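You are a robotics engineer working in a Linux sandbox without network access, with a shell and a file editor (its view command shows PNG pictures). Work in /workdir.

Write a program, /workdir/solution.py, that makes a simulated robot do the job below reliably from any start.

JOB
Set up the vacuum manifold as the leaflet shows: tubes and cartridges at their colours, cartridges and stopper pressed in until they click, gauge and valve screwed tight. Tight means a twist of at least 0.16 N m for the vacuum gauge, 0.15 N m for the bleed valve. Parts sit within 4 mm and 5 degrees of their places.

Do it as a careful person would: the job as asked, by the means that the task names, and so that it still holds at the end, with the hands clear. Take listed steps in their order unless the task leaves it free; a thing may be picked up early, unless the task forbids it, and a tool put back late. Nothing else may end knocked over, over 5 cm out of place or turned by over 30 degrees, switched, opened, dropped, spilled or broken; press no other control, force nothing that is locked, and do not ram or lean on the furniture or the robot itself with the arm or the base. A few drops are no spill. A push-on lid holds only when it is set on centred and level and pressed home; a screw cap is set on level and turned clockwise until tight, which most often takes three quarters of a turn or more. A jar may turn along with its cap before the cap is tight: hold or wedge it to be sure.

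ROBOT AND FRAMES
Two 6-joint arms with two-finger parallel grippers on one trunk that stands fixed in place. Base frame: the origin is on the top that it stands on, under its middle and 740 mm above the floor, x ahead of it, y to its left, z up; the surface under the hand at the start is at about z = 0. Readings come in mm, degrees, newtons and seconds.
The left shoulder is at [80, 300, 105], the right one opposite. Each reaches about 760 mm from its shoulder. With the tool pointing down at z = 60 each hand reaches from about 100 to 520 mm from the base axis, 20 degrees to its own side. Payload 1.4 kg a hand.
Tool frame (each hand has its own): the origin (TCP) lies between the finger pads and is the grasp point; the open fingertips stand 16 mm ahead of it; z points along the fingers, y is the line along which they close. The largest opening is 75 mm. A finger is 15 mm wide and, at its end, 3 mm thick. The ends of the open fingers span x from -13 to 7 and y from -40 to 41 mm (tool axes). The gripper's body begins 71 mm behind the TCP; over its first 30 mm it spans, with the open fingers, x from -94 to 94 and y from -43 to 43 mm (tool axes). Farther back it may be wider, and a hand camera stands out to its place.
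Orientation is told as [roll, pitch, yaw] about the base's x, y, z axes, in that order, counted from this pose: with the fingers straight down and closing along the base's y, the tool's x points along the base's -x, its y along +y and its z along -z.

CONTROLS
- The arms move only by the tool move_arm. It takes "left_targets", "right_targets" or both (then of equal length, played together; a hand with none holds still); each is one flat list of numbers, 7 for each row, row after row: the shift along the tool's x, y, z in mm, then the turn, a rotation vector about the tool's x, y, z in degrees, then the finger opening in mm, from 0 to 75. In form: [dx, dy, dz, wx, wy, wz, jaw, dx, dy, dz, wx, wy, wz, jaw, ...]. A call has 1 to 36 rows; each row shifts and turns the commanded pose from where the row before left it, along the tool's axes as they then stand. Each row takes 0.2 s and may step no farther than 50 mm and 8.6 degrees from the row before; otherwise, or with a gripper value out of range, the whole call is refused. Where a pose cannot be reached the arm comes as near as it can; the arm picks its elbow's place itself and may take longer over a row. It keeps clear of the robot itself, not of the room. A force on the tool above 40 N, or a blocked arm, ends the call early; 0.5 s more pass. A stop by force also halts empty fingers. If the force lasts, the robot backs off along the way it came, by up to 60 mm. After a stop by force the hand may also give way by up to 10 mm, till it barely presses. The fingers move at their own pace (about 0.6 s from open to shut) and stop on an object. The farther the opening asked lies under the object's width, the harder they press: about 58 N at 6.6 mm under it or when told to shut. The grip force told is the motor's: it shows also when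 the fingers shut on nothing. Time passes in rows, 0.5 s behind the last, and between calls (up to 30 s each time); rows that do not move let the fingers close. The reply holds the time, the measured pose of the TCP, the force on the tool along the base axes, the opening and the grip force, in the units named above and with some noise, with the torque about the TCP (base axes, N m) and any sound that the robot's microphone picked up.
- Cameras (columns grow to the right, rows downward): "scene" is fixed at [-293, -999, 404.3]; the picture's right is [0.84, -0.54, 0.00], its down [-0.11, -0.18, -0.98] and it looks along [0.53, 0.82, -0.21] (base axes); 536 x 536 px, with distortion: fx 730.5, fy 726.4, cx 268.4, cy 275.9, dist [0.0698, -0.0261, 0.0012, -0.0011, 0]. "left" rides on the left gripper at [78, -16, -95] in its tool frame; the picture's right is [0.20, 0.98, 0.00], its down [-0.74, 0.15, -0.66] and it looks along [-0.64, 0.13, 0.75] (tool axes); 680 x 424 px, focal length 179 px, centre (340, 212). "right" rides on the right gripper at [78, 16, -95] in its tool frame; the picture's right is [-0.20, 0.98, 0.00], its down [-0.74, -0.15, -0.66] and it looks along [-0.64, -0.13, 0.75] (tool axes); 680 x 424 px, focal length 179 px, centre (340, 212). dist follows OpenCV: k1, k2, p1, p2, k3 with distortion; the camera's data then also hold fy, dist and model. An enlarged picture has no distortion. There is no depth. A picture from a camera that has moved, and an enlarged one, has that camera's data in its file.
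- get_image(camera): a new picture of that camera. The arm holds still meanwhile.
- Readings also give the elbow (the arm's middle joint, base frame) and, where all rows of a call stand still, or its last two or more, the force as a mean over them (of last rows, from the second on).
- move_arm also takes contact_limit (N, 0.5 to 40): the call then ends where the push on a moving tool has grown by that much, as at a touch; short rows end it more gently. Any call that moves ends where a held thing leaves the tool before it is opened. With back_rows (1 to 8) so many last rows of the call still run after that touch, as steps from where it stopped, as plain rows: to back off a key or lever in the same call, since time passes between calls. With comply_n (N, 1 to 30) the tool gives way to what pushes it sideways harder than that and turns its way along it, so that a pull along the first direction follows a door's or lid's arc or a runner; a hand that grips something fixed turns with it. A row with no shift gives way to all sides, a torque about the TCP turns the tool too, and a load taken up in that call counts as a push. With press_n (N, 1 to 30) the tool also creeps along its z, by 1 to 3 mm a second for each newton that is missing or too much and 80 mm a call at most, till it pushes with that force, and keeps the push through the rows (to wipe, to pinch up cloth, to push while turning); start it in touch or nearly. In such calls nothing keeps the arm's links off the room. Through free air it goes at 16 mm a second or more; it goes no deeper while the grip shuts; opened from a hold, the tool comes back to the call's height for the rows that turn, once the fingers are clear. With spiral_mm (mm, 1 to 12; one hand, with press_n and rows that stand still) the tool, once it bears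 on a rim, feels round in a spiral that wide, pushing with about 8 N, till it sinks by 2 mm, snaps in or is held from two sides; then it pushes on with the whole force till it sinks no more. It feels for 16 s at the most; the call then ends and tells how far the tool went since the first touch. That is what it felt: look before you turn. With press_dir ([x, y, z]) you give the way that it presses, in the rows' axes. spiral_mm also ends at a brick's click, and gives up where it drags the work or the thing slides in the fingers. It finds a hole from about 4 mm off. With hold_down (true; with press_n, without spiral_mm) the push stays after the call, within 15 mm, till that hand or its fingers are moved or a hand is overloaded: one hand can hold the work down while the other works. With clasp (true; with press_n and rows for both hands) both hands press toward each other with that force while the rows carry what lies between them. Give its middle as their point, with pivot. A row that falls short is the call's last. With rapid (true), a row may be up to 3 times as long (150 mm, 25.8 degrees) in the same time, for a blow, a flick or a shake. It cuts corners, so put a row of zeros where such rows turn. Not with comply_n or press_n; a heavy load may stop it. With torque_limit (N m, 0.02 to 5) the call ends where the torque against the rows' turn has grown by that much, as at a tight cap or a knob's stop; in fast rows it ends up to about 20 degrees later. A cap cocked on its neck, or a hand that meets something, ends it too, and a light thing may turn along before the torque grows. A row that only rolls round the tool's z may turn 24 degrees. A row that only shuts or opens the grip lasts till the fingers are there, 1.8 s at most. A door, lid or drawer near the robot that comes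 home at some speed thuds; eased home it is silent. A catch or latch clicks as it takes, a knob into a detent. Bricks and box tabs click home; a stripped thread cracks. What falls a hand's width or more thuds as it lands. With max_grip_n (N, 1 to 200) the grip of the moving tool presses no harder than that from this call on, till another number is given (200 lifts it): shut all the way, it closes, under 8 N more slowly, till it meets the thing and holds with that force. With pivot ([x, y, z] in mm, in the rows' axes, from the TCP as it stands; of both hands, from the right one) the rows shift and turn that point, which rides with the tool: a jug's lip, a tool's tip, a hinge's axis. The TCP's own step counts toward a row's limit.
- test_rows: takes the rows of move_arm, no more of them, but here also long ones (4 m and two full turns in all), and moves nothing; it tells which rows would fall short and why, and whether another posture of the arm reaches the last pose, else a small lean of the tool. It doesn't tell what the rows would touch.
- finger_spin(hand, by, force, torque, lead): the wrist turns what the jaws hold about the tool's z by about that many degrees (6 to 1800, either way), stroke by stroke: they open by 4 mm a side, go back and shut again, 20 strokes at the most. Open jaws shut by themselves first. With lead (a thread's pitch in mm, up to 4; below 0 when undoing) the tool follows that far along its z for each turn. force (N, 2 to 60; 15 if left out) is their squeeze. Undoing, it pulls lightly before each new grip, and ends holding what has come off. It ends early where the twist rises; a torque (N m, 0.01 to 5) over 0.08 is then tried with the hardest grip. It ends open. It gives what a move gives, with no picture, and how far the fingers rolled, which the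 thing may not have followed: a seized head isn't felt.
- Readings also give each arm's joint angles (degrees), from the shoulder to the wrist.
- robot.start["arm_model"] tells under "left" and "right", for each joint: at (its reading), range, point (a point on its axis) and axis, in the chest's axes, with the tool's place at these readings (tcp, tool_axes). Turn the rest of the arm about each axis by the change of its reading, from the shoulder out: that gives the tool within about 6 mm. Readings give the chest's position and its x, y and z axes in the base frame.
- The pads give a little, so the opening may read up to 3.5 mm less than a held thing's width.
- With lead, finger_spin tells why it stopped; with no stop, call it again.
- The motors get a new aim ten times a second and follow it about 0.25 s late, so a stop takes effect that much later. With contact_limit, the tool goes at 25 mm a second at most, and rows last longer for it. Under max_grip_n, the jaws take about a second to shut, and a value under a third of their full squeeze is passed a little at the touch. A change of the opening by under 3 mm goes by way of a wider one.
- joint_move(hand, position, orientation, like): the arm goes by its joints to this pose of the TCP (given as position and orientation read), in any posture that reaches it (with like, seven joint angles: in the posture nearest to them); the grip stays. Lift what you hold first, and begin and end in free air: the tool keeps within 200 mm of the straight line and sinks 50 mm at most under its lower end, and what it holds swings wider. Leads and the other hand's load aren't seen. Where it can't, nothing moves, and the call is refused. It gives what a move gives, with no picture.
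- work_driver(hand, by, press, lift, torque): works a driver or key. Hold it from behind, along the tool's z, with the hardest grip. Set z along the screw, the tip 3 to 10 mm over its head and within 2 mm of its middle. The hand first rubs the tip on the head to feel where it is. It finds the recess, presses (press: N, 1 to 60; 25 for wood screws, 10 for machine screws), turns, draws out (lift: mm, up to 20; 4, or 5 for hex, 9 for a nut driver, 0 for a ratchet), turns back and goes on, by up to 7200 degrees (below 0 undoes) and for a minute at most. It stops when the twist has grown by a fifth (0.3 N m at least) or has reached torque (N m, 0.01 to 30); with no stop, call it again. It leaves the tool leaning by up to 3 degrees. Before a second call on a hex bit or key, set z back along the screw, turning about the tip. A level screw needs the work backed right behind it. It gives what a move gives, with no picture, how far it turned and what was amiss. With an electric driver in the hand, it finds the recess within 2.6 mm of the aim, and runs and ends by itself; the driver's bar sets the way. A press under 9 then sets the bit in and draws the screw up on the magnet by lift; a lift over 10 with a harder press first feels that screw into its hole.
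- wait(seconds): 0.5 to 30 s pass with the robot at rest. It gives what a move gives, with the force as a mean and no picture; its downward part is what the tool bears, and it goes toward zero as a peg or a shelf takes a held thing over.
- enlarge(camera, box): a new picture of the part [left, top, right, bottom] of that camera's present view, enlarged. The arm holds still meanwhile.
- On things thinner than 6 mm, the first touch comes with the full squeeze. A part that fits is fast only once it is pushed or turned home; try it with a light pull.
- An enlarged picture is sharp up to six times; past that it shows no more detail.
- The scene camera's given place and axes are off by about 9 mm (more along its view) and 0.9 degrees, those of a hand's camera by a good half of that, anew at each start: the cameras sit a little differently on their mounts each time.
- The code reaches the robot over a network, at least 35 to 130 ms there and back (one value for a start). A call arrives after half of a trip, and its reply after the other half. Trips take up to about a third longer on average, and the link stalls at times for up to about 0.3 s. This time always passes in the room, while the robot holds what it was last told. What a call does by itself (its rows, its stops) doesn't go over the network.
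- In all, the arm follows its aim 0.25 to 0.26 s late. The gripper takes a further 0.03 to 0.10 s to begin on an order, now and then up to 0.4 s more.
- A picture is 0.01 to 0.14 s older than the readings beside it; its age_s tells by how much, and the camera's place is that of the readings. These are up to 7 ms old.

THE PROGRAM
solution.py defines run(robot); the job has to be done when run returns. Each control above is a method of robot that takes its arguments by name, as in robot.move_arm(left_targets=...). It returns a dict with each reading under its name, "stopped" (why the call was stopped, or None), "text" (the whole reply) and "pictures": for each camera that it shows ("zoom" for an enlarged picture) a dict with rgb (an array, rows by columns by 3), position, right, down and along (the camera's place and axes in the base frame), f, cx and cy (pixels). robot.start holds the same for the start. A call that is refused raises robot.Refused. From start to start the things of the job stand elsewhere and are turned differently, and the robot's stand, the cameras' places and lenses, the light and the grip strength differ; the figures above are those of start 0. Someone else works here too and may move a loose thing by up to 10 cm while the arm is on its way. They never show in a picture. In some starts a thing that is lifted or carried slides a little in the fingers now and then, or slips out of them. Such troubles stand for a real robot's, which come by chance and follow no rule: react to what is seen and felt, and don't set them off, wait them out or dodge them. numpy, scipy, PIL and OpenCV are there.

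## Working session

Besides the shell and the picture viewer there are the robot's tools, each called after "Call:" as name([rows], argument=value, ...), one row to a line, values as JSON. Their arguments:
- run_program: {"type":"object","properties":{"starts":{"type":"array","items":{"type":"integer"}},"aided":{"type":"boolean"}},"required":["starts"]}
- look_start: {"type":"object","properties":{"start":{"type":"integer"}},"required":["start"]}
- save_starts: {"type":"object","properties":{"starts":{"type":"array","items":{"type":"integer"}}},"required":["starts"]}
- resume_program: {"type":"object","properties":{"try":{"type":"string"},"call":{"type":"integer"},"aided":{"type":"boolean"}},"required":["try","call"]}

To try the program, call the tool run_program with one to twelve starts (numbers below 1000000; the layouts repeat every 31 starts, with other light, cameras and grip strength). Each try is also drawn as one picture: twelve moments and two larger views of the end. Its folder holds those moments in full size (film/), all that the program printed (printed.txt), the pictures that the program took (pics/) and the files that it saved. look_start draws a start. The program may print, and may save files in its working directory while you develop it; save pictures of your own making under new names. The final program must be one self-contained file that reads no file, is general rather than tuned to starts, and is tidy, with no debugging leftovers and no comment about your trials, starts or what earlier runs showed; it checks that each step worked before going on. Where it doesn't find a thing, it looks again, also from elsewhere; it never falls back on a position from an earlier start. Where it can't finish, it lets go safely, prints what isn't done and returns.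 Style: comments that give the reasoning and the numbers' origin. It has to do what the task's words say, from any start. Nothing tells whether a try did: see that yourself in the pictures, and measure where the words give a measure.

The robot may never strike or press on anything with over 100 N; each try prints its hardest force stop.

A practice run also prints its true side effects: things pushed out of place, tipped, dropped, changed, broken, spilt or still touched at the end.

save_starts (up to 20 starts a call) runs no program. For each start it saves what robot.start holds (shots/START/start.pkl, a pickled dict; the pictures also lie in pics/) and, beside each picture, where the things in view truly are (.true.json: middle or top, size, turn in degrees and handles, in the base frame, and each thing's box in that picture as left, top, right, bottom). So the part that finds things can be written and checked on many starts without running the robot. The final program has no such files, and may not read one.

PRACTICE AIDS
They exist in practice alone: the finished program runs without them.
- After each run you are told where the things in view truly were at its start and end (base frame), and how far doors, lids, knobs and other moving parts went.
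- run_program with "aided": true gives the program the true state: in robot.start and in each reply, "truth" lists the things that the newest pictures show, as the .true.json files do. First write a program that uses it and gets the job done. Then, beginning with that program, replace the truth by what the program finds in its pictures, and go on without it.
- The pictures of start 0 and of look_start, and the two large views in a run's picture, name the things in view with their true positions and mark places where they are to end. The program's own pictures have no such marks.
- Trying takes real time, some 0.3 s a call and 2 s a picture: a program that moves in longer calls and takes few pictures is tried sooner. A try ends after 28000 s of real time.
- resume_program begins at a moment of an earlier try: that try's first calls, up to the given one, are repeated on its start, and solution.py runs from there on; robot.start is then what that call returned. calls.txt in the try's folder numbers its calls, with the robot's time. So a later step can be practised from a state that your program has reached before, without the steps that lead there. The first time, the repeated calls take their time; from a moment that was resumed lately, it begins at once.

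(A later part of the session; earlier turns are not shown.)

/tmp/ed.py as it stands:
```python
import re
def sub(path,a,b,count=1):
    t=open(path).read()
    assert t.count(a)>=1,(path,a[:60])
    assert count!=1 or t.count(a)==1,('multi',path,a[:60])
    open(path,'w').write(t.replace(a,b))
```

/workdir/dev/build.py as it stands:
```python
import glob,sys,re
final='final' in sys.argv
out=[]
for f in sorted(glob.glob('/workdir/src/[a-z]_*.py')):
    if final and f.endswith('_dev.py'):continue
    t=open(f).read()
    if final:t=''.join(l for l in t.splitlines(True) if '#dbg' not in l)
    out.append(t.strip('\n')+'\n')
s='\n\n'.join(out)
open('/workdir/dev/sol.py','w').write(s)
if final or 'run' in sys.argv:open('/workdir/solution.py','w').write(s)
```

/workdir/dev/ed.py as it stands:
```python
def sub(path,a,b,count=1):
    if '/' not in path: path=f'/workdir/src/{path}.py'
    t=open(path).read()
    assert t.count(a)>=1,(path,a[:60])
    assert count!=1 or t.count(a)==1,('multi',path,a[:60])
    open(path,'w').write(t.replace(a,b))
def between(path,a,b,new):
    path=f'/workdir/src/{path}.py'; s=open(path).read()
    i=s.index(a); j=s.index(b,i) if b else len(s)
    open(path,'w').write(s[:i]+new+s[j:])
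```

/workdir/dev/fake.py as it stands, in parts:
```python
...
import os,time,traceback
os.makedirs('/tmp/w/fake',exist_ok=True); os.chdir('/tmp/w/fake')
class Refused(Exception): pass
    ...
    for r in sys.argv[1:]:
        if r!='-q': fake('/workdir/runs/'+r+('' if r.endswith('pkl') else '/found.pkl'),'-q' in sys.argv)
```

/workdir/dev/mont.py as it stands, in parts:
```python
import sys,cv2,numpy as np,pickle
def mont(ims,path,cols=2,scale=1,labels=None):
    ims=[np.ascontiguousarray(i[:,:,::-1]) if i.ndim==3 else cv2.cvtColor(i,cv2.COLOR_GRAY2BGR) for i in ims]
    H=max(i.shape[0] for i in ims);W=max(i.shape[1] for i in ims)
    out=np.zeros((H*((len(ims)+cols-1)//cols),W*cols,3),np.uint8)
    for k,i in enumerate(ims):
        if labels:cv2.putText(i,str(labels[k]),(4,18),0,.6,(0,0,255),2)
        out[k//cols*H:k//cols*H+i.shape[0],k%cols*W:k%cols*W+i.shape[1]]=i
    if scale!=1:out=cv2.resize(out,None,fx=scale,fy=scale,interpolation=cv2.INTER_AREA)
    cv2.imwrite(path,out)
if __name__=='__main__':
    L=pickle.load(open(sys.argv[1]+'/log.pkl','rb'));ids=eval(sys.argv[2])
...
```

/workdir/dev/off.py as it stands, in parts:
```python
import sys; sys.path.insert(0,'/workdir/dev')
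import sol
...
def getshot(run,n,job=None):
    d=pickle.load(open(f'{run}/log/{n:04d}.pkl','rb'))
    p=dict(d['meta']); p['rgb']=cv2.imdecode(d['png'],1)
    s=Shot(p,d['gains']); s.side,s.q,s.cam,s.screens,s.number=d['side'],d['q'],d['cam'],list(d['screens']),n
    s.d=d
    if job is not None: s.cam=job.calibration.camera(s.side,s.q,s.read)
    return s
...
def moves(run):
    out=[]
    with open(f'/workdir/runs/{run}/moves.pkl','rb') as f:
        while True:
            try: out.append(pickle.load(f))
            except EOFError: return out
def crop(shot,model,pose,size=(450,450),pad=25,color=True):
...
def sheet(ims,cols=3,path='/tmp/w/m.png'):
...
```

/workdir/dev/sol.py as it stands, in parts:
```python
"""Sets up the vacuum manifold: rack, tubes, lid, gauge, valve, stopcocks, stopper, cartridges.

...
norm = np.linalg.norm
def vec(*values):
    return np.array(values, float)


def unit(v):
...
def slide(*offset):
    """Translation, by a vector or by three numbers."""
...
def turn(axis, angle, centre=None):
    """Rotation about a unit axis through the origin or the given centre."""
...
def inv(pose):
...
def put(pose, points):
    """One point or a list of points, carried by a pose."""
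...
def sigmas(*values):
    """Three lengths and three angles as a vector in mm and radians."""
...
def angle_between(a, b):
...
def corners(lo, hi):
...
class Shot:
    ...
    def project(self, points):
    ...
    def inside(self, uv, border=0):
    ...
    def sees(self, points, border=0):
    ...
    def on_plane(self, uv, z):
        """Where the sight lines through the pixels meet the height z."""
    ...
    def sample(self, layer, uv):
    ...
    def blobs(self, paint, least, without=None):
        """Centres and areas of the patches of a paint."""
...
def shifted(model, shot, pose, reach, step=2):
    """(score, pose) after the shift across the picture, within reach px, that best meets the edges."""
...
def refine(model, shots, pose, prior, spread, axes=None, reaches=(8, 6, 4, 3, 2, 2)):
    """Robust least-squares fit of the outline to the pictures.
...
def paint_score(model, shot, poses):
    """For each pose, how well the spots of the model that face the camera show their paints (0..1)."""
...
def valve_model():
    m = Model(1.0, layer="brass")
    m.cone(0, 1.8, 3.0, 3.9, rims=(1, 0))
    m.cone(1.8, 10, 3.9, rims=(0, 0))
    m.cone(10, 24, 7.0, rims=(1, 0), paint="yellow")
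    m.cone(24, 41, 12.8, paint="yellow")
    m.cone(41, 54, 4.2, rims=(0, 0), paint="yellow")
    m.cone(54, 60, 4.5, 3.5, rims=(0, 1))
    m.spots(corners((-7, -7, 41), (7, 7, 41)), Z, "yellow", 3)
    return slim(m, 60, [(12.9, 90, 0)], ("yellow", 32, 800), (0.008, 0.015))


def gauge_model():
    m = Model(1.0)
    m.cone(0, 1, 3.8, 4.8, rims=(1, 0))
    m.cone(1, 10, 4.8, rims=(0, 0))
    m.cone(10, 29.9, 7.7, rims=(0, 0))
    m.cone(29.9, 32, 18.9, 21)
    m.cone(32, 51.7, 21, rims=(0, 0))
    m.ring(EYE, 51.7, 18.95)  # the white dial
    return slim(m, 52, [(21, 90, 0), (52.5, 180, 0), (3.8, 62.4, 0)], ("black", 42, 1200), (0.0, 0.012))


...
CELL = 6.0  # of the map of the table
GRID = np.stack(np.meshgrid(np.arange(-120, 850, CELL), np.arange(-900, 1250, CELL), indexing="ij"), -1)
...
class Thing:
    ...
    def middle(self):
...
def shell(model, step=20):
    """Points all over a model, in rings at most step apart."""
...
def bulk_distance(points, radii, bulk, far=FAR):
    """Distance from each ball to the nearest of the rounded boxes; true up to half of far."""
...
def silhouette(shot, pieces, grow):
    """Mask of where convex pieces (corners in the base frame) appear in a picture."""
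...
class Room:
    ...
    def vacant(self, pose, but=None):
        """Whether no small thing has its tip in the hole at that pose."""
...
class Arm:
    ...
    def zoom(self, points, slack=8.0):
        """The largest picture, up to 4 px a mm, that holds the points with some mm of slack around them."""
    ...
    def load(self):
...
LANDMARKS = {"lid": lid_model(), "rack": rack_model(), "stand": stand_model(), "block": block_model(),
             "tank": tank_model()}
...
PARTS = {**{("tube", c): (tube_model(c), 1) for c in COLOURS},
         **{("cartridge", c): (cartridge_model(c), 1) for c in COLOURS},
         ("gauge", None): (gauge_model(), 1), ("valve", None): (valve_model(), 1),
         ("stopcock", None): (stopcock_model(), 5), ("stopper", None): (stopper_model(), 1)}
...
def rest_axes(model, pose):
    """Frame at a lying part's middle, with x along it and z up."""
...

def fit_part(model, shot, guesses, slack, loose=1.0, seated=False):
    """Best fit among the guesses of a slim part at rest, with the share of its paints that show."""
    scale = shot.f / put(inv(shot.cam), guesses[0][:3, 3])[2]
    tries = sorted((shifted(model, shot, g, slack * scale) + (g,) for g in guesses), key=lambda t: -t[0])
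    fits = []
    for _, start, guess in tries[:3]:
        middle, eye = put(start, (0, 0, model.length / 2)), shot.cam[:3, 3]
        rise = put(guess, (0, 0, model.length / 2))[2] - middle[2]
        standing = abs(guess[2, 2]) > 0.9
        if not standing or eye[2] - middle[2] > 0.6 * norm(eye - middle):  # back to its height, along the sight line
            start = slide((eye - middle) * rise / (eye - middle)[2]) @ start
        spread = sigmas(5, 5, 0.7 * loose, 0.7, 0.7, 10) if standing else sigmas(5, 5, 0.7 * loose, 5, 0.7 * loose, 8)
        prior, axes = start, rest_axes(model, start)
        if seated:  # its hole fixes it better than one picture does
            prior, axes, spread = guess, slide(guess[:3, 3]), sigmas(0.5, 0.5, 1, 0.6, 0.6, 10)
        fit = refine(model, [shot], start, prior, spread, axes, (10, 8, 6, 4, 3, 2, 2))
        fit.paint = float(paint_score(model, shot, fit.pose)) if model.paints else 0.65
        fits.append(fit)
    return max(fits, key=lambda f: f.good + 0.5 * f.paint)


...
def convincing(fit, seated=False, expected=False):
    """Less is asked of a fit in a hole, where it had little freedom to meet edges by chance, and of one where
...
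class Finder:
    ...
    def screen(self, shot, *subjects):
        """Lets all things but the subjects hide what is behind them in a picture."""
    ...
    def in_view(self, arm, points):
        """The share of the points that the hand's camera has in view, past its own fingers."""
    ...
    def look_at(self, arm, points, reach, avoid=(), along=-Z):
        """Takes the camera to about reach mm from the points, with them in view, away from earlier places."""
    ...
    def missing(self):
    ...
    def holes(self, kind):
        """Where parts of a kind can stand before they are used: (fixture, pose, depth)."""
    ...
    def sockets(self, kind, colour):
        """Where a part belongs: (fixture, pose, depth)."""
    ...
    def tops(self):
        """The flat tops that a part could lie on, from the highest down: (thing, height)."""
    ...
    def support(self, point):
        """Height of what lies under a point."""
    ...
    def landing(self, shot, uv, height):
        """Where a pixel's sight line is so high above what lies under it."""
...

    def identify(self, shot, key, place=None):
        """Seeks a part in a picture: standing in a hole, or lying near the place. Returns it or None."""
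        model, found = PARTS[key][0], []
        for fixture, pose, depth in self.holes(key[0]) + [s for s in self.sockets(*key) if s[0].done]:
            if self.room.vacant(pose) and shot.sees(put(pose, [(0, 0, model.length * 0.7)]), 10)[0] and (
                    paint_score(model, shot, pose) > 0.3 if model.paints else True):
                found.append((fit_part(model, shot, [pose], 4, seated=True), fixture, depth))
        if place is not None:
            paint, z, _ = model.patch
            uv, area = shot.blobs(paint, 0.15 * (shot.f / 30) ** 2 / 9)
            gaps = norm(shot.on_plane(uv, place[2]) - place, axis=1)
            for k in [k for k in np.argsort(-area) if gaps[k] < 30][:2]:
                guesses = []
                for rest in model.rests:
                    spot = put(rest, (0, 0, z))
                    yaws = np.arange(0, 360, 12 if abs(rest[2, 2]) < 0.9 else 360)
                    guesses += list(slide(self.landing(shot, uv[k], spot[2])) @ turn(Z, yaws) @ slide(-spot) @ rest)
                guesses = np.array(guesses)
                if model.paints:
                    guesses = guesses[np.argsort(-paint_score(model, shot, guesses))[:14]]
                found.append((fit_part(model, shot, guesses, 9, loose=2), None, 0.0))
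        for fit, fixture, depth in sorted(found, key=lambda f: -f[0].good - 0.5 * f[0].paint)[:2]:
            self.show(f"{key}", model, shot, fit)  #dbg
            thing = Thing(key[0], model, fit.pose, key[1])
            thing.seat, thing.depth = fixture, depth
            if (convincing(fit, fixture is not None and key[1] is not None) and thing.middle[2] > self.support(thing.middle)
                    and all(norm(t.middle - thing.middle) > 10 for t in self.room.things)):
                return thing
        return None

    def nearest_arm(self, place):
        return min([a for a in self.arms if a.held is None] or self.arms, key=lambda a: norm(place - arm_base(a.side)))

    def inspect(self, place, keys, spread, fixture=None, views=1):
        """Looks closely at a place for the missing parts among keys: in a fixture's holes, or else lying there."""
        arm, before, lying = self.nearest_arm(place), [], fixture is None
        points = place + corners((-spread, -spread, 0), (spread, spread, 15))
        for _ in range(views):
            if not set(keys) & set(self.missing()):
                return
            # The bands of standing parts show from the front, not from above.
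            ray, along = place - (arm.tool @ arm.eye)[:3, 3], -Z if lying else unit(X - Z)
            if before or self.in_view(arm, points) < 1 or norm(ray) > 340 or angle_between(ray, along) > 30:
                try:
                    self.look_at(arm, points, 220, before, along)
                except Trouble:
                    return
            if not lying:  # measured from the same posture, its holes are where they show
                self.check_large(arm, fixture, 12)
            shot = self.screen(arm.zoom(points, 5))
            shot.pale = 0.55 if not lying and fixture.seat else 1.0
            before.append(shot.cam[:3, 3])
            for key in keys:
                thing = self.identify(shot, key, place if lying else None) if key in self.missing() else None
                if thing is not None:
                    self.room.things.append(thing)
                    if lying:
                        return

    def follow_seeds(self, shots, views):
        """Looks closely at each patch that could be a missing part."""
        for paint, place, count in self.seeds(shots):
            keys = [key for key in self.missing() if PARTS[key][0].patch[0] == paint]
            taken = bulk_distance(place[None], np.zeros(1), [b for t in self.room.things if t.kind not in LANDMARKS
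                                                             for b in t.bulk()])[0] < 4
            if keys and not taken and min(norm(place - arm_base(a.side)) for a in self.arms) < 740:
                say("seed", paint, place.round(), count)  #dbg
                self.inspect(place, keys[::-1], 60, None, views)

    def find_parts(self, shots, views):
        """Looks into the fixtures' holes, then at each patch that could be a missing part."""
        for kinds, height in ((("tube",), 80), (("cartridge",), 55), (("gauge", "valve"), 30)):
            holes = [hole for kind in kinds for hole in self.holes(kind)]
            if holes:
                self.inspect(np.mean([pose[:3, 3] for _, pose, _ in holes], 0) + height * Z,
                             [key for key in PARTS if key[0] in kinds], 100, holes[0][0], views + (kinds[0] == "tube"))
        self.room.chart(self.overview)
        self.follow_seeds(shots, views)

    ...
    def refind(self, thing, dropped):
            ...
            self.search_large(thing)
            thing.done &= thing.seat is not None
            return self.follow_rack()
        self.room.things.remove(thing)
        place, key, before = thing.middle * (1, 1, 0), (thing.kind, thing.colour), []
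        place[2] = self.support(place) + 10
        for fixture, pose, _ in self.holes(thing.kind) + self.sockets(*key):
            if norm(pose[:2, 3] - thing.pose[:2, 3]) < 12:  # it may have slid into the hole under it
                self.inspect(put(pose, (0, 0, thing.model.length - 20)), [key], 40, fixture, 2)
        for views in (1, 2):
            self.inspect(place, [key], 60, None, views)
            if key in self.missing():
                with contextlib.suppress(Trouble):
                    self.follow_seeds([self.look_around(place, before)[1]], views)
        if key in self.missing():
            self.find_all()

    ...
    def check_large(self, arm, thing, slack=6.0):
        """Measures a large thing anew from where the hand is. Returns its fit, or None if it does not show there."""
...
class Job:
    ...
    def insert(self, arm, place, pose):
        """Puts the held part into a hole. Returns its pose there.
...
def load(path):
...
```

```bash
cd /workdir; cat > /tmp/w/e4.py <<'EOF'
import sys; sys.path.insert(0,'/workdir/dev')
from ed import *
between('g_find','''    def identify(self, shot, key, place=None):''','''    def nearest_arm''','''    def patches(self, shot, model, place, reach):
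        """The pixels of the two largest patches of a part's paint that show near a place."""
        uv, area = shot.blobs(model.patch[0], shot.f ** 2 / 54000)
        gaps = norm(shot.on_plane(uv, place[2]) - place, axis=1)
        return [uv[k] for k in np.argsort(-area) if gaps[k] < reach][:2]

    def plausible(self, thing):
        return thing.middle[2] > self.support(thing.middle) - 12 * (thing.seat is None and abs(thing.pose[2, 2]) > 0.2) and all(
            norm(t.middle - thing.middle) > 10 for t in self.room.things)

    def identify(self, shot, key, place=None):
        """Seeks a part in a picture: standing in a hole, or lying near the place. Returns it and its fit, or None."""
        model, found = PARTS[key][0], []
        for fixture, pose, depth in self.holes(key[0]) + [s for s in self.sockets(*key) if s[0].done]:
            if self.room.vacant(pose) and shot.sees(put(pose, [(0, 0, model.length * 0.7)]), 10)[0] and (
                    paint_score(model, shot, pose) > 0.3 if model.paints else True):
                found.append((fit_part(model, shot, [pose], 4, seated=True), fixture, depth))
        for uv in self.patches(shot, model, place, 30) if place is not None else ():
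            guesses = np.concatenate([spun(model, rest, lambda z: self.landing(shot, uv, z), 30) for rest in model.rests])
            if model.paints:
                guesses = guesses[np.argsort(-paint_score(model, shot, guesses))[:14]]
            found.append((fit_part(model, shot, guesses, 9, loose=2), None, 0.0))
        for fit, fixture, depth in sorted(found, key=lambda f: -f[0].good - 0.5 * f[0].paint)[:2]:
            self.show(f"{key}", model, shot, fit)  #dbg
            thing = Thing(key[0], model, fit.pose, key[1])
            thing.seat, thing.depth = fixture, depth
            if convincing(fit, fixture is not None and key[1] is not None) and self.plausible(thing):
                return thing, fit
        return None

    def identify_propped(self, shots, key, place):
        """Seeks a part in any attitude: it may lean on something, or lie on top of it. That takes two pictures."""
        model, fits = PARTS[key][0], []
        skin, bulk = shell(model), [b for t, _ in self.tops() for b in t.bulk()]
        tilts = turn(Y, np.arange(0, 181, 15))
        rests = slide(np.outer(-put(tilts, skin)[..., 2].min(1), Z)) @ tilts
        for first, second in (shots, shots[::-1]):
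            guesses = []
            for uv, top in itertools.product(self.patches(first, model, place, 45), {0.0, *(top for _, top in self.tops())}):
                poses = np.concatenate([spun(model, rest, lambda z: first.on_plane(uv, top + z), 24) for rest in rests])
                points = put(poses, skin[::3])
                gaps = bulk_distance(points.reshape(-1, 3), np.zeros(points[..., 0].size), bulk).reshape(len(poses), -1).min(1)
                guesses += list(poses[(gaps > -7) & ((gaps < 4) | (top == 0))])
            if model.paints and guesses:
                scores = sum(paint_score(model, shot, np.array(guesses)) for shot in shots)
                guesses = [guesses[k] for k in np.argsort(-scores)[:40]]
            tries = sorted((shifted(model, first, g, 9 * scale_at(first, g), 3) for g in guesses), key=lambda t: -t[0])
            tries = [(score + more, pose) for score, pose in tries[:16] for more, pose in [ranged(model, first, second, pose)]]
            for _, pose in sorted(tries, key=lambda t: -t[0])[:4]:
                fit = refine(model, shots, pose, pose, sigmas(5, 5, 5, 10, 10, 10), rest_axes(model, pose), (10, 8, 6, 4, 3, 2, 2))
                fit.paint = np.mean([paints_shown(model, shot, fit.pose) for shot in shots])
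                fits.append(fit)
        for fit in sorted(fits, key=lambda f: -f.good - 0.5 * f.paint)[:1]:
            for shot in shots: self.show(f"propped {key}", model, shot, fit)  #dbg
            thing = Thing(key[0], model, fit.pose, key[1])
            if fit.count > 150 and convincing(fit) and self.plausible(thing):
                return thing, fit
        return None

''')
sub('g_find','''def fit_part(model''','''def scale_at(shot, pose):
    """Pixels to the mm."""
    return shot.f / max(put(inv(shot.cam), pose[:3, 3])[2], 50)


def spun(model, rest, place_at, count):
    """A part at rest, turned all round its patch; place_at tells where that is if it is at a given height."""
    spot = put(rest, (0, 0, model.patch[1]))
    yaws = np.linspace(0, 360, max(1, round(count * norm(rest[:2, 2]))), endpoint=False)
    return slide(place_at(spot[2])) @ turn(Z, yaws) @ slide(-spot) @ rest


def ranged(model, first, second, pose):
    """(score, pose) after the shift along the first picture's sight line that best suits the second."""
    score, moved = shifted(model, second, pose, 12 * scale_at(second, pose), 3)
    ray, other = (unit(pose[:3, 3] - shot.cam[:3, 3]) for shot in (first, second))
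    across = ray - (ray @ other) * other
    return score, slide(ray * ((moved - pose)[:3, 3] @ across) / (across @ across + 0.01)) @ pose


def paints_shown(model, shot, pose):
    return float(paint_score(model, shot, pose)) if model.paints else 0.65  # a middling share


def fit_part(model''')
sub('g_find','''    scale = shot.f / put(inv(shot.cam), guesses[0][:3, 3])[2]
    tries = sorted((shifted(model, shot, g, slack * scale) + (g,)''','''    tries = sorted((shifted(model, shot, g, slack * scale_at(shot, g)) + (g,)''')
sub('g_find','float(paint_score(model, shot, fit.pose)) if model.paints else 0.65','paints_shown(model, shot, fit.pose)')
between('g_find','''    def inspect(self''','''    def follow_seeds''','''    def close_up(self, points, before, along, fixture=None):
        """An enlarged picture of the points, taken along about that line and from another side than before; or None."""
        arm = self.nearest_arm(points.mean(0))
        ray = points.mean(0) - (arm.tool @ arm.eye)[:3, 3]
        if before or self.in_view(arm, points) < 1 or norm(ray) > 340 or angle_between(ray, along) > 30:
            try:
                self.look_at(arm, points, 220, before, along)
            except Trouble:
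                return None
        if fixture is not None:  # measured from the same posture, its holes are where they show
            self.check_large(arm, fixture, 12)
        before.append((arm.tool @ arm.eye)[:3, 3])
        return self.screen(arm.zoom(points, 5))

    def search_holes(self, fixture, place, keys, spread, views):
        """Looks for the missing parts among keys in a fixture's holes. Their bands show from the front, not from above."""
        points, before = place + corners((-spread, -spread, 0), (spread, spread, 15)), []
        for _ in range(views):
            shot = self.close_up(points, before, unit(X - Z), fixture) if set(keys) & set(self.missing()) else None
            for key in keys if shot else ():
                shot.pale = 0.55 if fixture.seat else 1.0
                found = self.identify(shot, key) if key in self.missing() else None
                self.room.things += found[:1] if found else ()

    def search_place(self, place, keys, views):
        """Looks for one of the parts among keys that lies at a place. Next to a large thing it may not lie flat."""
        points, before, shots, best = place + corners((-60, -60, 0), (60, 60, 15)), [], [], []
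        cramped = bulk_distance(place[None], np.zeros(1), [b for t in self.room.things if t.kind in LANDMARKS
                                                           for b in t.bulk()], 100)[0] < 35
        for _ in range(max(views, 2 * cramped)):
            shots += filter(None, [self.close_up(points, before, -Z)])
            for key in keys if shots else ():
                best += filter(None, [self.identify(shots[-1], key, place)])
                if len(shots) > 1 and not any(fit.good > 0.8 for _, fit in best):
                    best += filter(None, [self.identify_propped(shots[-2:], key, place)])
                if any(fit.good > 0.8 for _, fit in best):
                    break
            if any(fit.good > 0.8 or not cramped or len(shots) > 1 for _, fit in best):
                break
        self.room.things += [thing for thing, _ in sorted(best, key=lambda pair: -pair[1].good)[:1]]

''')
sub('g_find','self.inspect(place, keys[::-1], 60, None, views)','self.search_place(place, keys[::-1], views)')
sub('g_find','''                self.inspect(np.mean([pose[:3, 3] for _, pose, _ in holes], 0) + height * Z,
                             [key for key in PARTS if key[0] in kinds], 100, holes[0][0], views + (kinds[0] == "tube"))
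''','''                self.search_holes(holes[0][0], np.mean([pose[:3, 3] for _, pose, _ in holes], 0) + height * Z,
                                  [key for key in PARTS if key[0] in kinds], 100, views + (kinds[0] == "tube"))
''')
sub('g_find','self.inspect(put(pose, (0, 0, thing.model.length - 20)), [key], 40, fixture, 2)','self.search_holes(fixture, put(pose, (0, 0, thing.model.length - 20)), [key], 40, 2)')
sub('g_find','''            self.inspect(place, [key], 60, None, views)
            if key in self.missing():
''','''            if key in self.missing():
                self.search_place(place, [key], views)
            if key in self.missing():
''')
EOF
python3 /tmp/w/e4.py; python3 dev/build.py; cat > /tmp/w/t16.py <<'EOF'
import sys; sys.path.insert(0,'/workdir/dev')
from off import *
import os,time
os.chdir('/tmp/w/fake')
run='/workdir/runs/'+sys.argv[1]; place=vec(*map(float,sys.argv[2].split(',')),10)
job=load(run+'/found.pkl')[0]
for n in range(60,int(len(os.listdir(run+'/log')))+1):
    d=pickle.load(open(f'{run}/log/{n:04d}.pkl','rb')); m=d['meta']
    loc=put(inv(d['cam']),place); uv=vec(m['cx'],m['cy'])+m['f']*loc[:2]/loc[2]
    if loc[2]>0 and (uv>40).all() and (uv<(640,384)).all() and m['f']/loc[2]>1.6: print(n,(m['f']/loc[2]).round(1),unit(d['cam'][:3,3]-place).round(2).tolist(),end='; ')
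print()
EOF
python3 /tmp/w/t16.py 026_start5 335,-400; python3 /tmp/w/t16.py 026_start5 330,-370; python3 /tmp/w/t16.py 026_start12 350,-120; python3 /tmp/w/t16.py 026_start12 348,-195;  python3 /tmp/w/t16.py 026_start8 325,-190
```

```text
61 2.2 [-0.12, 0.01, 0.99]; 70 2.3 [-0.22, 0.02, 0.98]; 71 2.0 [-0.21, 0.02, 0.98]; 72 2.2 [-0.47, 0.12, 0.87]; 73 2.0 [-0.47, 0.12, 0.87]; 85 2.9 [0.0, -0.24, 0.97]; 128 3.1 [-0.24, -0.27, 0.93]; 132 1.8 [-0.35, 0.36, 0.87]; 148 1.9 [-0.22, 0.88, 0.42]; 149 2.0 [-0.22, 0.88, 0.42]; 181 2.3 [-0.44, -0.05, 0.9]; 182 1.9 [-0.44, -0.05, 0.9]; 183 3.1 [-0.55, 0.45, 0.71]; 184 2.2 [-0.55, 0.45, 0.71]; 185 2.1 [-0.12, 0.32, 0.94]; 186 1.8 [-0.12, 0.32, 0.94]; 187 1.7 [-0.76, 0.1, 0.64]; 188 1.7 [-0.76, 0.1, 0.64]; 191 1.9 [-0.53, -0.23, 0.82]; 
61 2.3 [-0.11, -0.06, 0.99]; 67 2.3 [-0.36, 0.37, 0.86]; 70 2.5 [-0.19, -0.11, 0.97]; 71 2.2 [-0.19, -0.11, 0.97]; 72 2.5 [-0.46, -0.01, 0.89]; 73 2.2 [-0.46, -0.01, 0.89]; 126 2.6 [-0.4, 0.0, 0.92]; 127 2.3 [-0.4, 0.0, 0.92]; 128 2.9 [-0.2, -0.4, 0.89]; 129 1.9 [-0.2, -0.4, 0.89]; 132 2.0 [-0.34, 0.25, 0.9]; 148 1.9 [-0.22, 0.87, 0.44]; 149 2.1 [-0.22, 0.87, 0.44]; 181 2.3 [-0.42, -0.17, 0.89]; 182 1.9 [-0.42, -0.17, 0.89]; 183 3.3 [-0.56, 0.35, 0.75]; 184 2.4 [-0.56, 0.35, 0.75]; 185 2.4 [-0.1, 0.19, 0.98]; 187 1.9 [-0.76, -0.02, 0.65]; 188 1.9 [-0.76, -0.02, 0.65]; 190 1.8 [-0.6, 0.32, 0.73]; 191 1.9 [-0.5, -0.33, 0.8]; 
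62 1.9 [-0.13, -0.53, 0.84]; 63 2.2 [-0.14, -0.53, 0.84]; 74 2.4 [-0.29, 0.77, 0.57]; 76 2.2 [0.15, 0.8, 0.58]; 77 1.6 [-0.26, -0.32, 0.91]; 81 2.9 [-0.46, -0.01, 0.89]; 82 2.2 [-0.47, -0.01, 0.88]; 88 1.8 [-0.07, 0.05, 1.0]; 90 2.2 [-0.28, 0.24, 0.93]; 91 2.2 [-0.28, 0.24, 0.93]; 96 1.9 [0.01, -0.12, 0.99]; 98 2.6 [-0.0, -0.49, 0.87]; 99 2.6 [-0.06, -0.07, 1.0]; 100 2.0 [-0.24, 0.43, 0.87]; 160 1.9 [-0.44, 0.3, 0.85]; 167 2.0 [0.32, 0.5, 0.8]; 173 1.9 [-0.36, -0.28, 0.89]; 193 2.0 [-0.43, 0.01, 0.9]; 194 1.7 [-0.43, 0.01, 0.9]; 201 2.4 [-0.06, -0.32, 0.94]; 202 2.3 [-0.39, 0.06, 0.92]; 213 1.9 [-0.12, -0.07, 0.99]; 214 2.4 [0.31, -0.0, 0.95]; 216 2.0 [0.07, -0.43, 0.9]; 223 2.0 [-0.18, 0.02, 0.98]; 224 2.2 [-0.07, -0.27, 0.96]; 225 2.4 [0.19, -0.11, 0.98]; 226 2.5 [-0.38, 0.02, 0.92]; 227 2.9 [-0.38, 0.02, 0.92]; 228 2.3 [0.21, -0.11, 0.97]; 266 2.3 [-0.26, 0.5, 0.82]; 272 2.1 [0.03, 0.82, 0.56]; 273 2.1 [0.03, 0.82, 0.56]; 299 2.2 [-0.72, -0.11, 0.68]; 305 2.2 [-0.07, 0.06, 1.0]; 306 2.3 [0.21, -0.07, 0.98]; 307 2.3 [-0.58, 0.08, 0.81]; 308 2.5 [0.0, -0.2, 0.98]; 309 2.3 [0.22, -0.07, 0.97]; 310 2.4 [-0.28, 0.2, 0.94]; 333 2.2 [-0.39, -0.42, 0.82]; 
63 2.1 [-0.15, -0.41, 0.9]; 74 2.3 [-0.25, 0.83, 0.51]; 76 1.9 [0.13, 0.85, 0.51]; 81 2.9 [-0.44, 0.25, 0.86]; 82 2.1 [-0.45, 0.25, 0.86]; 88 1.8 [-0.07, 0.27, 0.96]; 96 2.2 [0.02, 0.15, 0.99]; 98 2.2 [0.0, -0.26, 0.96]; 99 2.3 [-0.05, 0.2, 0.98]; 103 2.3 [0.34, -0.23, 0.91]; 167 1.7 [0.29, 0.64, 0.71]; 179 1.7 [0.25, -0.6, 0.76]; 202 1.9 [-0.35, 0.36, 0.86]; 213 1.9 [-0.11, 0.19, 0.98]; 215 2.8 [0.3, 0.27, 0.91]; 216 2.7 [0.09, -0.15, 0.99]; 225 2.2 [0.2, 0.16, 0.97]; 226 2.6 [-0.36, 0.27, 0.89]; 267 2.3 [-0.24, 0.61, 0.76]; 272 1.9 [0.03, 0.86, 0.51]; 273 1.9 [0.03, 0.86, 0.51]; 299 1.7 [-0.71, 0.17, 0.68]; 302 2.8 [-0.39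, 0.24, 0.89]; 303 1.8 [-0.19, -0.27, 0.94]; 304 2.1 [-0.04, -0.31, 0.95]; 307 2.8 [-0.54, 0.33, 0.77]; 308 3.4 [0.01, 0.09, 1.0]; 309 2.9 [0.23, 0.21, 0.95]; 310 2.1 [-0.25, 0.49, 0.84]; 332 2.4 [0.02, -0.06, 1.0]; 333 2.6 [-0.41, -0.18, 0.89]; 334 2.5 [0.12, 0.32, 0.94]; 
70 1.9 [-0.09, -0.45, 0.89]; 84 2.4 [0.19, 0.77, 0.61]; 85 2.4 [0.19, 0.77, 0.61]; 87 1.7 [-0.14, -0.5, 0.86]; 88 2.4 [0.18, -0.15, 0.97]; 92 1.6 [-0.66, -0.22, 0.72]; 93 1.8 [-0.66, -0.22, 0.72]; 98 2.6 [0.25, -0.3, 0.92]; 99 3.0 [0.24, -0.26, 0.94]; 100 3.1 [0.15, -0.35, 0.93]; 102 2.4 [0.11, -0.09, 0.99]; 104 2.7 [-0.11, 0.27, 0.96]; 107 2.3 [-0.11, 0.27, 0.96]; 149 1.8 [-0.34, -0.12, 0.93]; 164 1.9 [0.21, -0.51, 0.83]; 
```

```bash
cd /workdir; cat > /tmp/w/t17.py <<'EOF'
import sys; sys.path.insert(0,'/workdir/dev')
from off import *
import os,time
os.chdir('/tmp/w/fake')
ims=[]
for run,key,place,pairs in (('026_start5',('valve',None),(340,-400),[(85,128),(183,185)]),('026_start5',('cartridge','purple'),(335,-365),[(126,128),(183,185)]),
   ('026_start12',('gauge',None),(350,-113),[(88,90),(98,100)]),('026_start12',('valve',None),(347,-190),[(96,202),(215,216)]),('026_start8',('cartridge','red'),(325,-180),[(100,104),(88,107)])):
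    job=load(f'/workdir/runs/{run}/found.pkl')[0]; F=job.finder
    job.room.things=[t for t in job.room.things if (t.kind,t.colour)!=key]
    for pair in pairs:
        shots=[F.screen(getshot('/workdir/runs/'+run,n,job)) for n in pair]
        got=[]
        F.show=lambda name,model,shot,fit: got.append((shot,fit))
        t=time.time(); r=F.identify_propped(shots,key,vec(*place,10))
        if got:
            f=got[0][1]; print(run,key,pair,bool(r),'g',round(f.good,2),'p',round(f.paint,2),'n',f.count,put(f.pose,(0,0,PARTS[key][0].length/2)),'tilt',angle_between(f.pose[:3,2],Z).round(),'low',put(f.pose,shell(PARTS[key][0]))[:,2].min().round(1),round(time.time()-t,1))
            ims+=[crop(s,PARTS[key][0],f.pose,(300,300),60) for s,f in got]
        else: print(run,key,pair,'nothing')
sheet(ims,4)
EOF
python3 /tmp/w/t17.py
```

```text
026_start5 ('valve', None) (85, 128) True g 0.85 p 0.83 n 319 [ 333.8 -411.7   17. ] tilt 57.0 low -2.8 2.3
026_start5 ('valve', None) (183, 185) True g 0.7 p 0.74 n 344 [ 332.7 -412.1   18.5] tilt 60.0 low 0.1 4.4
026_start5 ('cartridge', 'purple') (126, 128) True g 0.81 p 1.0 n 597 [ 337.9 -357.9    8.6] tilt 87.0 low -0.8 2.3
026_start5 ('cartridge', 'purple') (183, 185) True g 0.79 p 0.89 n 501 [ 338.1 -358.7    8.5] tilt 89.0 low -1.3 3.1
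026_start12 ('gauge', None) (88, 90) True g 0.76 p 0.65 n 582 [ 342.7 -117.1   21.9] tilt 44.0 low -0.2 6.1
026_start12 ('gauge', None) (98, 100) False g 0.34 p 0.65 n 309 [ 373.5 -106.9   24. ] tilt 119.0 low -6.9 5.4
026_start12 ('valve', None) (96, 202) True g 0.8 p 0.97 n 230 [ 341.6 -191.4   31.6] tilt 10.0 low 1.4 1.9
026_start12 ('valve', None) (215, 216) False g 0.62 p 0.8 n 261 [ 341.8 -191.2   34.7] tilt 176.0 low 4.5 2.4
026_start8 ('cartridge', 'red') (100, 104) True g 0.65 p 0.97 n 535 [ 318.3 -205.9   31.6] tilt 90.0 low 21.1 2.0
026_start8 ('cartridge', 'red') (88, 107) True g 0.83 p 0.96 n 443 [ 317.9 -205.    33.1] tilt 89.0 low 23.5 2.1
```

View /tmp/w/m.png

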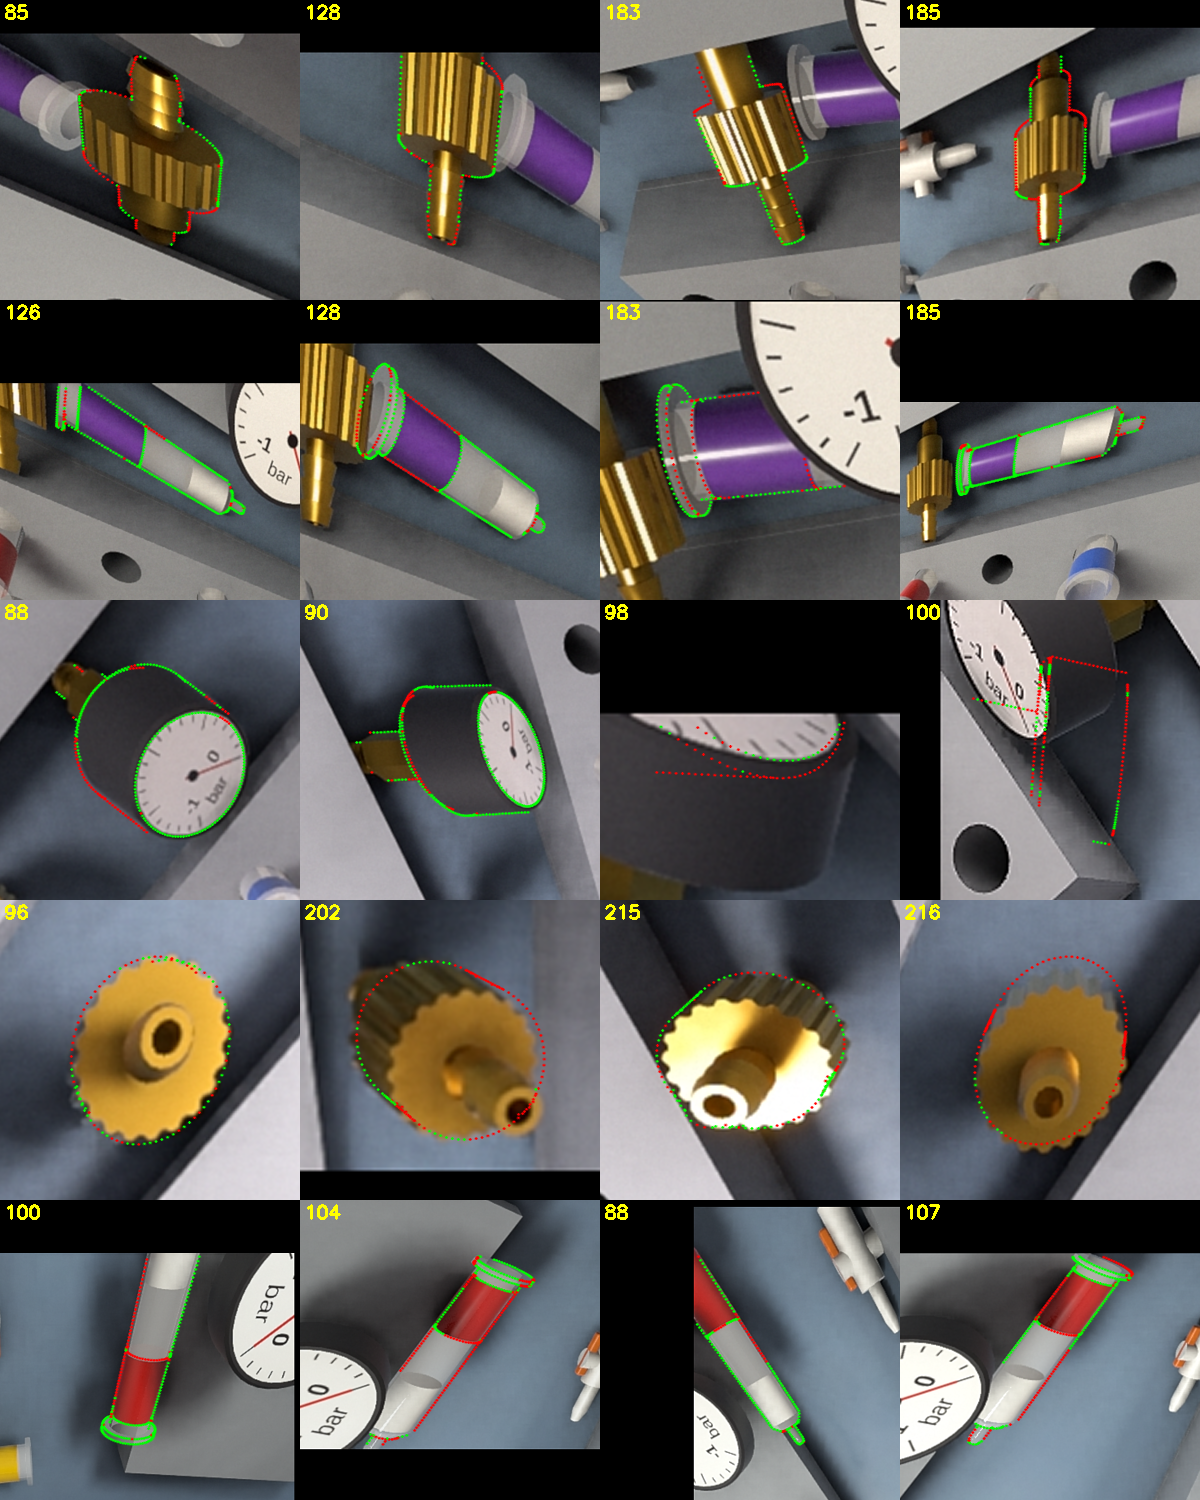

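```bash
cd /workdir; cat > /tmp/w/e5.py <<'EOF'
import sys; sys.path.insert(0,'/workdir/dev')
from ed import *
between('g_find','''    def plausible(self''','''    def identify(self''','''    def plausible(self, thing):
        """Whether a new thing is clear of the known ones."""
        return thing.middle[2] > self.support(thing.middle) and all(
            norm(t.middle - thing.middle) > 10 for t in self.room.things)

''')
sub('c_parts','[(12.9, 90, 0)]','[(12.9, 90, 0), (0, 0, 0)]')
sub('c_parts','(3.8, 62.4, 0)]','(3.8, 62.4, 0), (0, 0, 0)]')
EOF
python3 /tmp/w/e5.py; python3 dev/build.py; cat > /tmp/w/t18.py <<'EOF'
import sys; sys.path.insert(0,'/workdir/dev')
from off import *
import os
run='/workdir/runs/'+sys.argv[1]; place=vec(*map(float,sys.argv[2].split(',')),10); paint=sys.argv[3]
job=load(run+'/found.pkl')[0]; F=job.finder
known = [put(t.pose, p) for t in F.room.things if t.kind not in LANDMARKS for p in t.model.pieces]
ims=[]
for n in range(3,int(sys.argv[4])):
    s=getshot(run,n,job)
    if abs(s.f-338)>3: continue
    uv=s.project(place[None])[0]
    if not s.inside(uv) or put(inv(s.cam),place)[2]<20: continue
    ex=silhouette(s,known,3); out=[]
    for u,a in zip(*s.blobs(paint,8)):
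        p=F.landing(s,u,10)
        if norm(p-place)<40:
            l=put(inv(s.cam),p); out.append((p.round().tolist(),round(a*(l[2]/s.f)**2*l[2]/norm(l)),bool(s.sample(ex,u))))
    print(n,unit(s.cam[:3,3]-place).round(2).tolist(),round(norm(s.cam[:3,3]-place)),out)
    im=cv2.resize(cv2.getRectSubPix(np.ascontiguousarray(s.rgb[...,::-1]),(110,110),tuple(map(float,uv))),(300,300)); cv2.putText(im,str(n),(4,18),0,.6,(0,255,255),2); ims.append(im)
sheet(ims[:15],5)
EOF
python3 /tmp/w/t18.py 026_start5 338,-358 purple 70;  python3 /tmp/w/t18.py 026_start5 333,-411 yellow 70; grep -c seed runs/026_start5/say.txt; grep "seed \(yellow\|purple\)" runs/026_start5/say.txt
```

```text
11 [-0.16, 0.4, 0.9] 459 []
19 [-0.23, -0.02, 0.97] 457 [([334.0, -380.0, 10.0], 250, False)]
24 [-0.14, 0.84, 0.53] 782 []
27 [-0.19, 0.22, 0.96] 382 [([336.0, -379.0, 10.0], 296, False)]
33 [-0.28, 0.69, 0.66] 635 [([342.0, -387.0, 10.0], 93, False), ([331.0, -382.0, 10.0], 69, True)]
41 [-0.34, 0.5, 0.8] 549 []
53 [-0.38, -0.23, 0.9] 519 []
55 [-0.13, -0.09, 0.99] 431 [([336.0, -379.0, 10.0], 318, False)]
11 [-0.14, 0.49, 0.86] 482 []
18 [-0.22, 0.1, 0.97] 458 [([334.0, -411.0, 10.0], 661, False)]
19 [-0.22, 0.1, 0.97] 458 [([334.0, -412.0, 10.0], 660, False)]
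27 [-0.17, 0.35, 0.92] 396 [([335.0, -414.0, 10.0], 698, False)]
33 [-0.26, 0.74, 0.63] 671 [([339.0, -438.0, 10.0], 37, False), ([341.0, -421.0, 10.0], 307, False)]
41 [-0.32, 0.57, 0.76] 576 []
53 [-0.38, -0.13, 0.92] 508 []
55 [-0.12, 0.04, 0.99] 429 [([334.0, -412.0, 10.0], 675, False)]
56 [-0.12, 0.04, 0.99] 429 [([334.0, -412.0, 10.0], 695, False)]
11
[102] seed yellow [ 419. -105.   10.] 5
```

View /tmp/w/m.png

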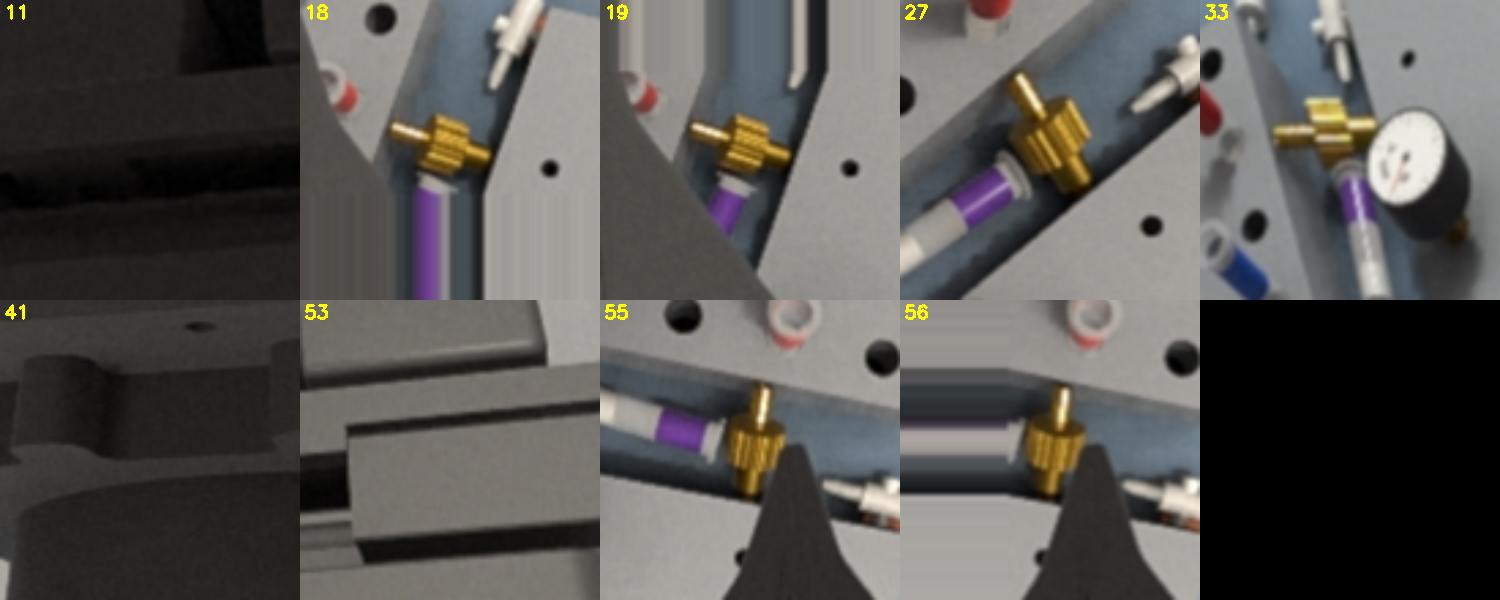

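```bash
cd /workdir; cat > /tmp/w/t19.py <<'EOF'
import sys; sys.path.insert(0,'/workdir/dev')
from off import *
ims=[]
for run,p in (('026_start5',(335,-390)),('026_start12',(345,-150)),('026_start8',(380,-160))):
    job=load(f'/workdir/runs/{run}/found.pkl')[0]
    p=vec(*p,0); c=np.rint((p[:2]-GRID[0,0])/CELL).astype(int)
    print(run); print(job.room.heights[c[0]-5:c[0]+6,c[1]-12:c[1]+13].astype(int))
EOF
python3 /tmp/w/t19.py
```

```text
026_start5
[[  0   0   0   0   0   0   0   0   0   0   0   0   0   0   0   0   0   0   0   0   0   0   0   0   0]
 [  0   0   0   0   0   0   0   0   0   0   0   0   0   0   0   0   0   0   0   0   0   0   0   0   0]
 [  0   0   0   0   0   0   0  45  80 100 100 130 130 130 130 130 130 130 130 130 130  80  60   0   0]
 [  0   0   0   0   0   0   0  45 100 100 100 130 130 130 130 130 130 130 130 130 130  80  60   0   0]
 [  0   0   0   0   0   0  20  45 100 100 100 130 130 130 130 130 130 130 130 130 130  60  10  10  10]
 [  0   0   0   0   0   0  20 100 100 100 100 130 130 130 130 130 130 130 130 130 130  80  20  10   0]
 [  0   0   0   0   0   0   0 100 100 100 100 130 130 130 130 130 130 130 130 130 130 100  45   0   0]
 [  0   0   0   0   0   0   0 100 100 100 100 130 130 130 130 130 130 130 130 130 130 100  45   0   0]
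 [  0   0   0   0   0   0   0   0   0   0   0   0   0   0   0   0   0   0   0   0   0   0   0   0   0]
 [  0   0   0   0   0   0   0   0   0   0   0   0   0   0   0   0   0   0   0   0   0   0   0   0   0]
 [  0   0   0   0   0   0   0   0   0   0   0   0   0   0   0   0   0   0   0   0   0   0   0   0   0]]
026_start12
[[  0   0   0   0   0   0   0   0   0   0   0   0   0   0   0   0   0   0   0   0   0   0   0   0   0]
 [  0   0   0   0   0   0   0   0   0   0   0   0   0   0   0   0   0   0   0   0   0   0   0   0   0]
 [  0   0   0   0   0   0   0   0   0   0   0   0   0   0   0   0   0   0   0   0   0   0   0   0   0]
 [  0   0   0  45  60  60  60  45  32  32   0   0   0   0   0  60  80  80  80  60  60  45  32   0   0]
 [  0   0   0  45  60  60  60  45  32  32   0   0   0   0   0  60  80  80  80  60  60  45  45   0   0]
 [ 10  10  10  10  60  60  60  20  20  20  10  10  10  10  10  60  80  80  80  60  60  45  45  32  20]
 [ 10  10  10  10  10  10  10  10  10  10  10  10  10  10  10 100 100 100  80  80  60  45  45  32  20]
 [  0   0   0   0   0   0   0   0   0   0   0   0   0   0 130 130 100 100  80  80  60  45  32  32   0]
 [  0   0   0   0   0   0   0   0   0   0   0   0   0   0 130 130 100 100  80  80  60  45  32  32   0]
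 [  0   0   0   0   0   0   0   0   0   0   0   0   0   0   0   0   0   0   0   0   0   0   0   0   0]
 [  0   0   0   0   0   0   0   0   0   0   0   0   0   0   0   0   0   0   0   0   0   0   0   0   0]]
026_start8
[[0 0 0 0 0 0 0 0 0 0 0 0 0 0 0 0 0 0 0 0 0 0 0 0 0]
 [0 0 0 0 0 0 0 0 0 0 0 0 0 0 0 0 0 0 0 0 0 0 0 0 0]
 [0 0 0 0 0 0 0 0 0 0 0 0 0 0 0 0 0 0 0 0 0 0 0 0 0]
 [0 0 0 0 0 0 0 0 0 0 0 0 0 0 0 0 0 0 0 0 0 0 0 0 0]
 [0 0 0 0 0 0 0 0 0 0 0 0 0 0 0 0 0 0 0 0 0 0 0 0 0]
 [0 0 0 0 0 0 0 0 0 0 0 0 0 0 0 0 0 0 0 0 0 0 0 0 0]
 [0 0 0 0 0 0 0 0 0 0 0 0 0 0 0 0 0 0 0 0 0 0 0 0 0]
 [0 0 0 0 0 0 0 0 0 0 0 0 0 0 0 0 0 0 0 0 0 0 0 0 0]
 [0 0 0 0 0 0 0 0 0 0 0 0 0 0 0 0 0 0 0 0 0 0 0 0 0]
 [0 0 0 0 0 0 0 0 0 0 0 0 0 0 0 0 0 0 0 0 0 0 0 0 0]
 [0 0 0 0 0 0 0 0 0 0 0 0 0 0 0 0 0 0 0 0 0 0 0 0 0]]
```

```bash
cd /workdir; sed -i 's/    p=vec(\*p,0)/    job.room.fill_clutter(); p=vec(*p,0)/' /tmp/w/t19.py; python3 /tmp/w/t19.py | head -26
```

```text
026_start5
[[0 0 0 0 0 0 0 0 0 0 0 0 0 0 0 0 0 0 0 0 0 0 0 0 0]
 [0 0 0 0 0 0 0 0 0 0 0 0 0 0 0 0 0 0 0 0 0 0 0 0 0]
 [0 0 0 0 0 0 0 0 0 0 0 0 0 0 0 0 0 0 0 0 0 0 0 0 0]
 [0 0 0 0 0 0 0 0 0 0 0 0 0 0 0 0 0 0 0 0 0 0 0 0 0]
 [0 0 0 0 0 0 0 0 0 0 0 0 0 0 0 0 0 0 0 0 0 0 0 0 0]
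 [0 0 0 0 0 0 0 0 0 0 0 0 0 0 0 0 0 0 0 0 0 0 0 0 0]
 [0 0 0 0 0 0 0 0 0 0 0 0 0 0 0 0 0 0 0 0 0 0 0 0 0]
 [0 0 0 0 0 0 0 0 0 0 0 0 0 0 0 0 0 0 0 0 0 0 0 0 0]
 [0 0 0 0 0 0 0 0 0 0 0 0 0 0 0 0 0 0 0 0 0 0 0 0 0]
 [0 0 0 0 0 0 0 0 0 0 0 0 0 0 0 0 0 0 0 0 0 0 0 0 0]
 [0 0 0 0 0 0 0 0 0 0 0 0 0 0 0 0 0 0 0 0 0 0 0 0 0]]
026_start12
[[0 0 0 0 0 0 0 0 0 0 0 0 0 0 0 0 0 0 0 0 0 0 0 0 0]
 [0 0 0 0 0 0 0 0 0 0 0 0 0 0 0 0 0 0 0 0 0 0 0 0 0]
 [0 0 0 0 0 0 0 0 0 0 0 0 0 0 0 0 0 0 0 0 0 0 0 0 0]
 [0 0 0 0 0 0 0 0 0 0 0 0 0 0 0 0 0 0 0 0 0 0 0 0 0]
 [0 0 0 0 0 0 0 0 0 0 0 0 0 0 0 0 0 0 0 0 0 0 0 0 0]
 [0 0 0 0 0 0 0 0 0 0 0 0 0 0 0 0 0 0 0 0 0 0 0 0 0]
 [0 0 0 0 0 0 0 0 0 0 0 0 0 0 0 0 0 0 0 0 0 0 0 0 0]
 [0 0 0 0 0 0 0 0 0 0 0 0 0 0 0 0 0 0 0 0 0 0 0 0 0]
 [0 0 0 0 0 0 0 0 0 0 0 0 0 0 0 0 0 0 0 0 0 0 0 0 0]
 [0 0 0 0 0 0 0 0 0 0 0 0 0 0 0 0 0 0 0 0 0 0 0 0 0]
 [0 0 0 0 0 0 0 0 0 0 0 0 0 0 0 0 0 0 0 0 0 0 0 0 0]]
026_start8
[[0 0 0 0 0 0 0 0 0 0 0 0 0 0 0 0 0 0 0 0 0 0 0 0 0]
```

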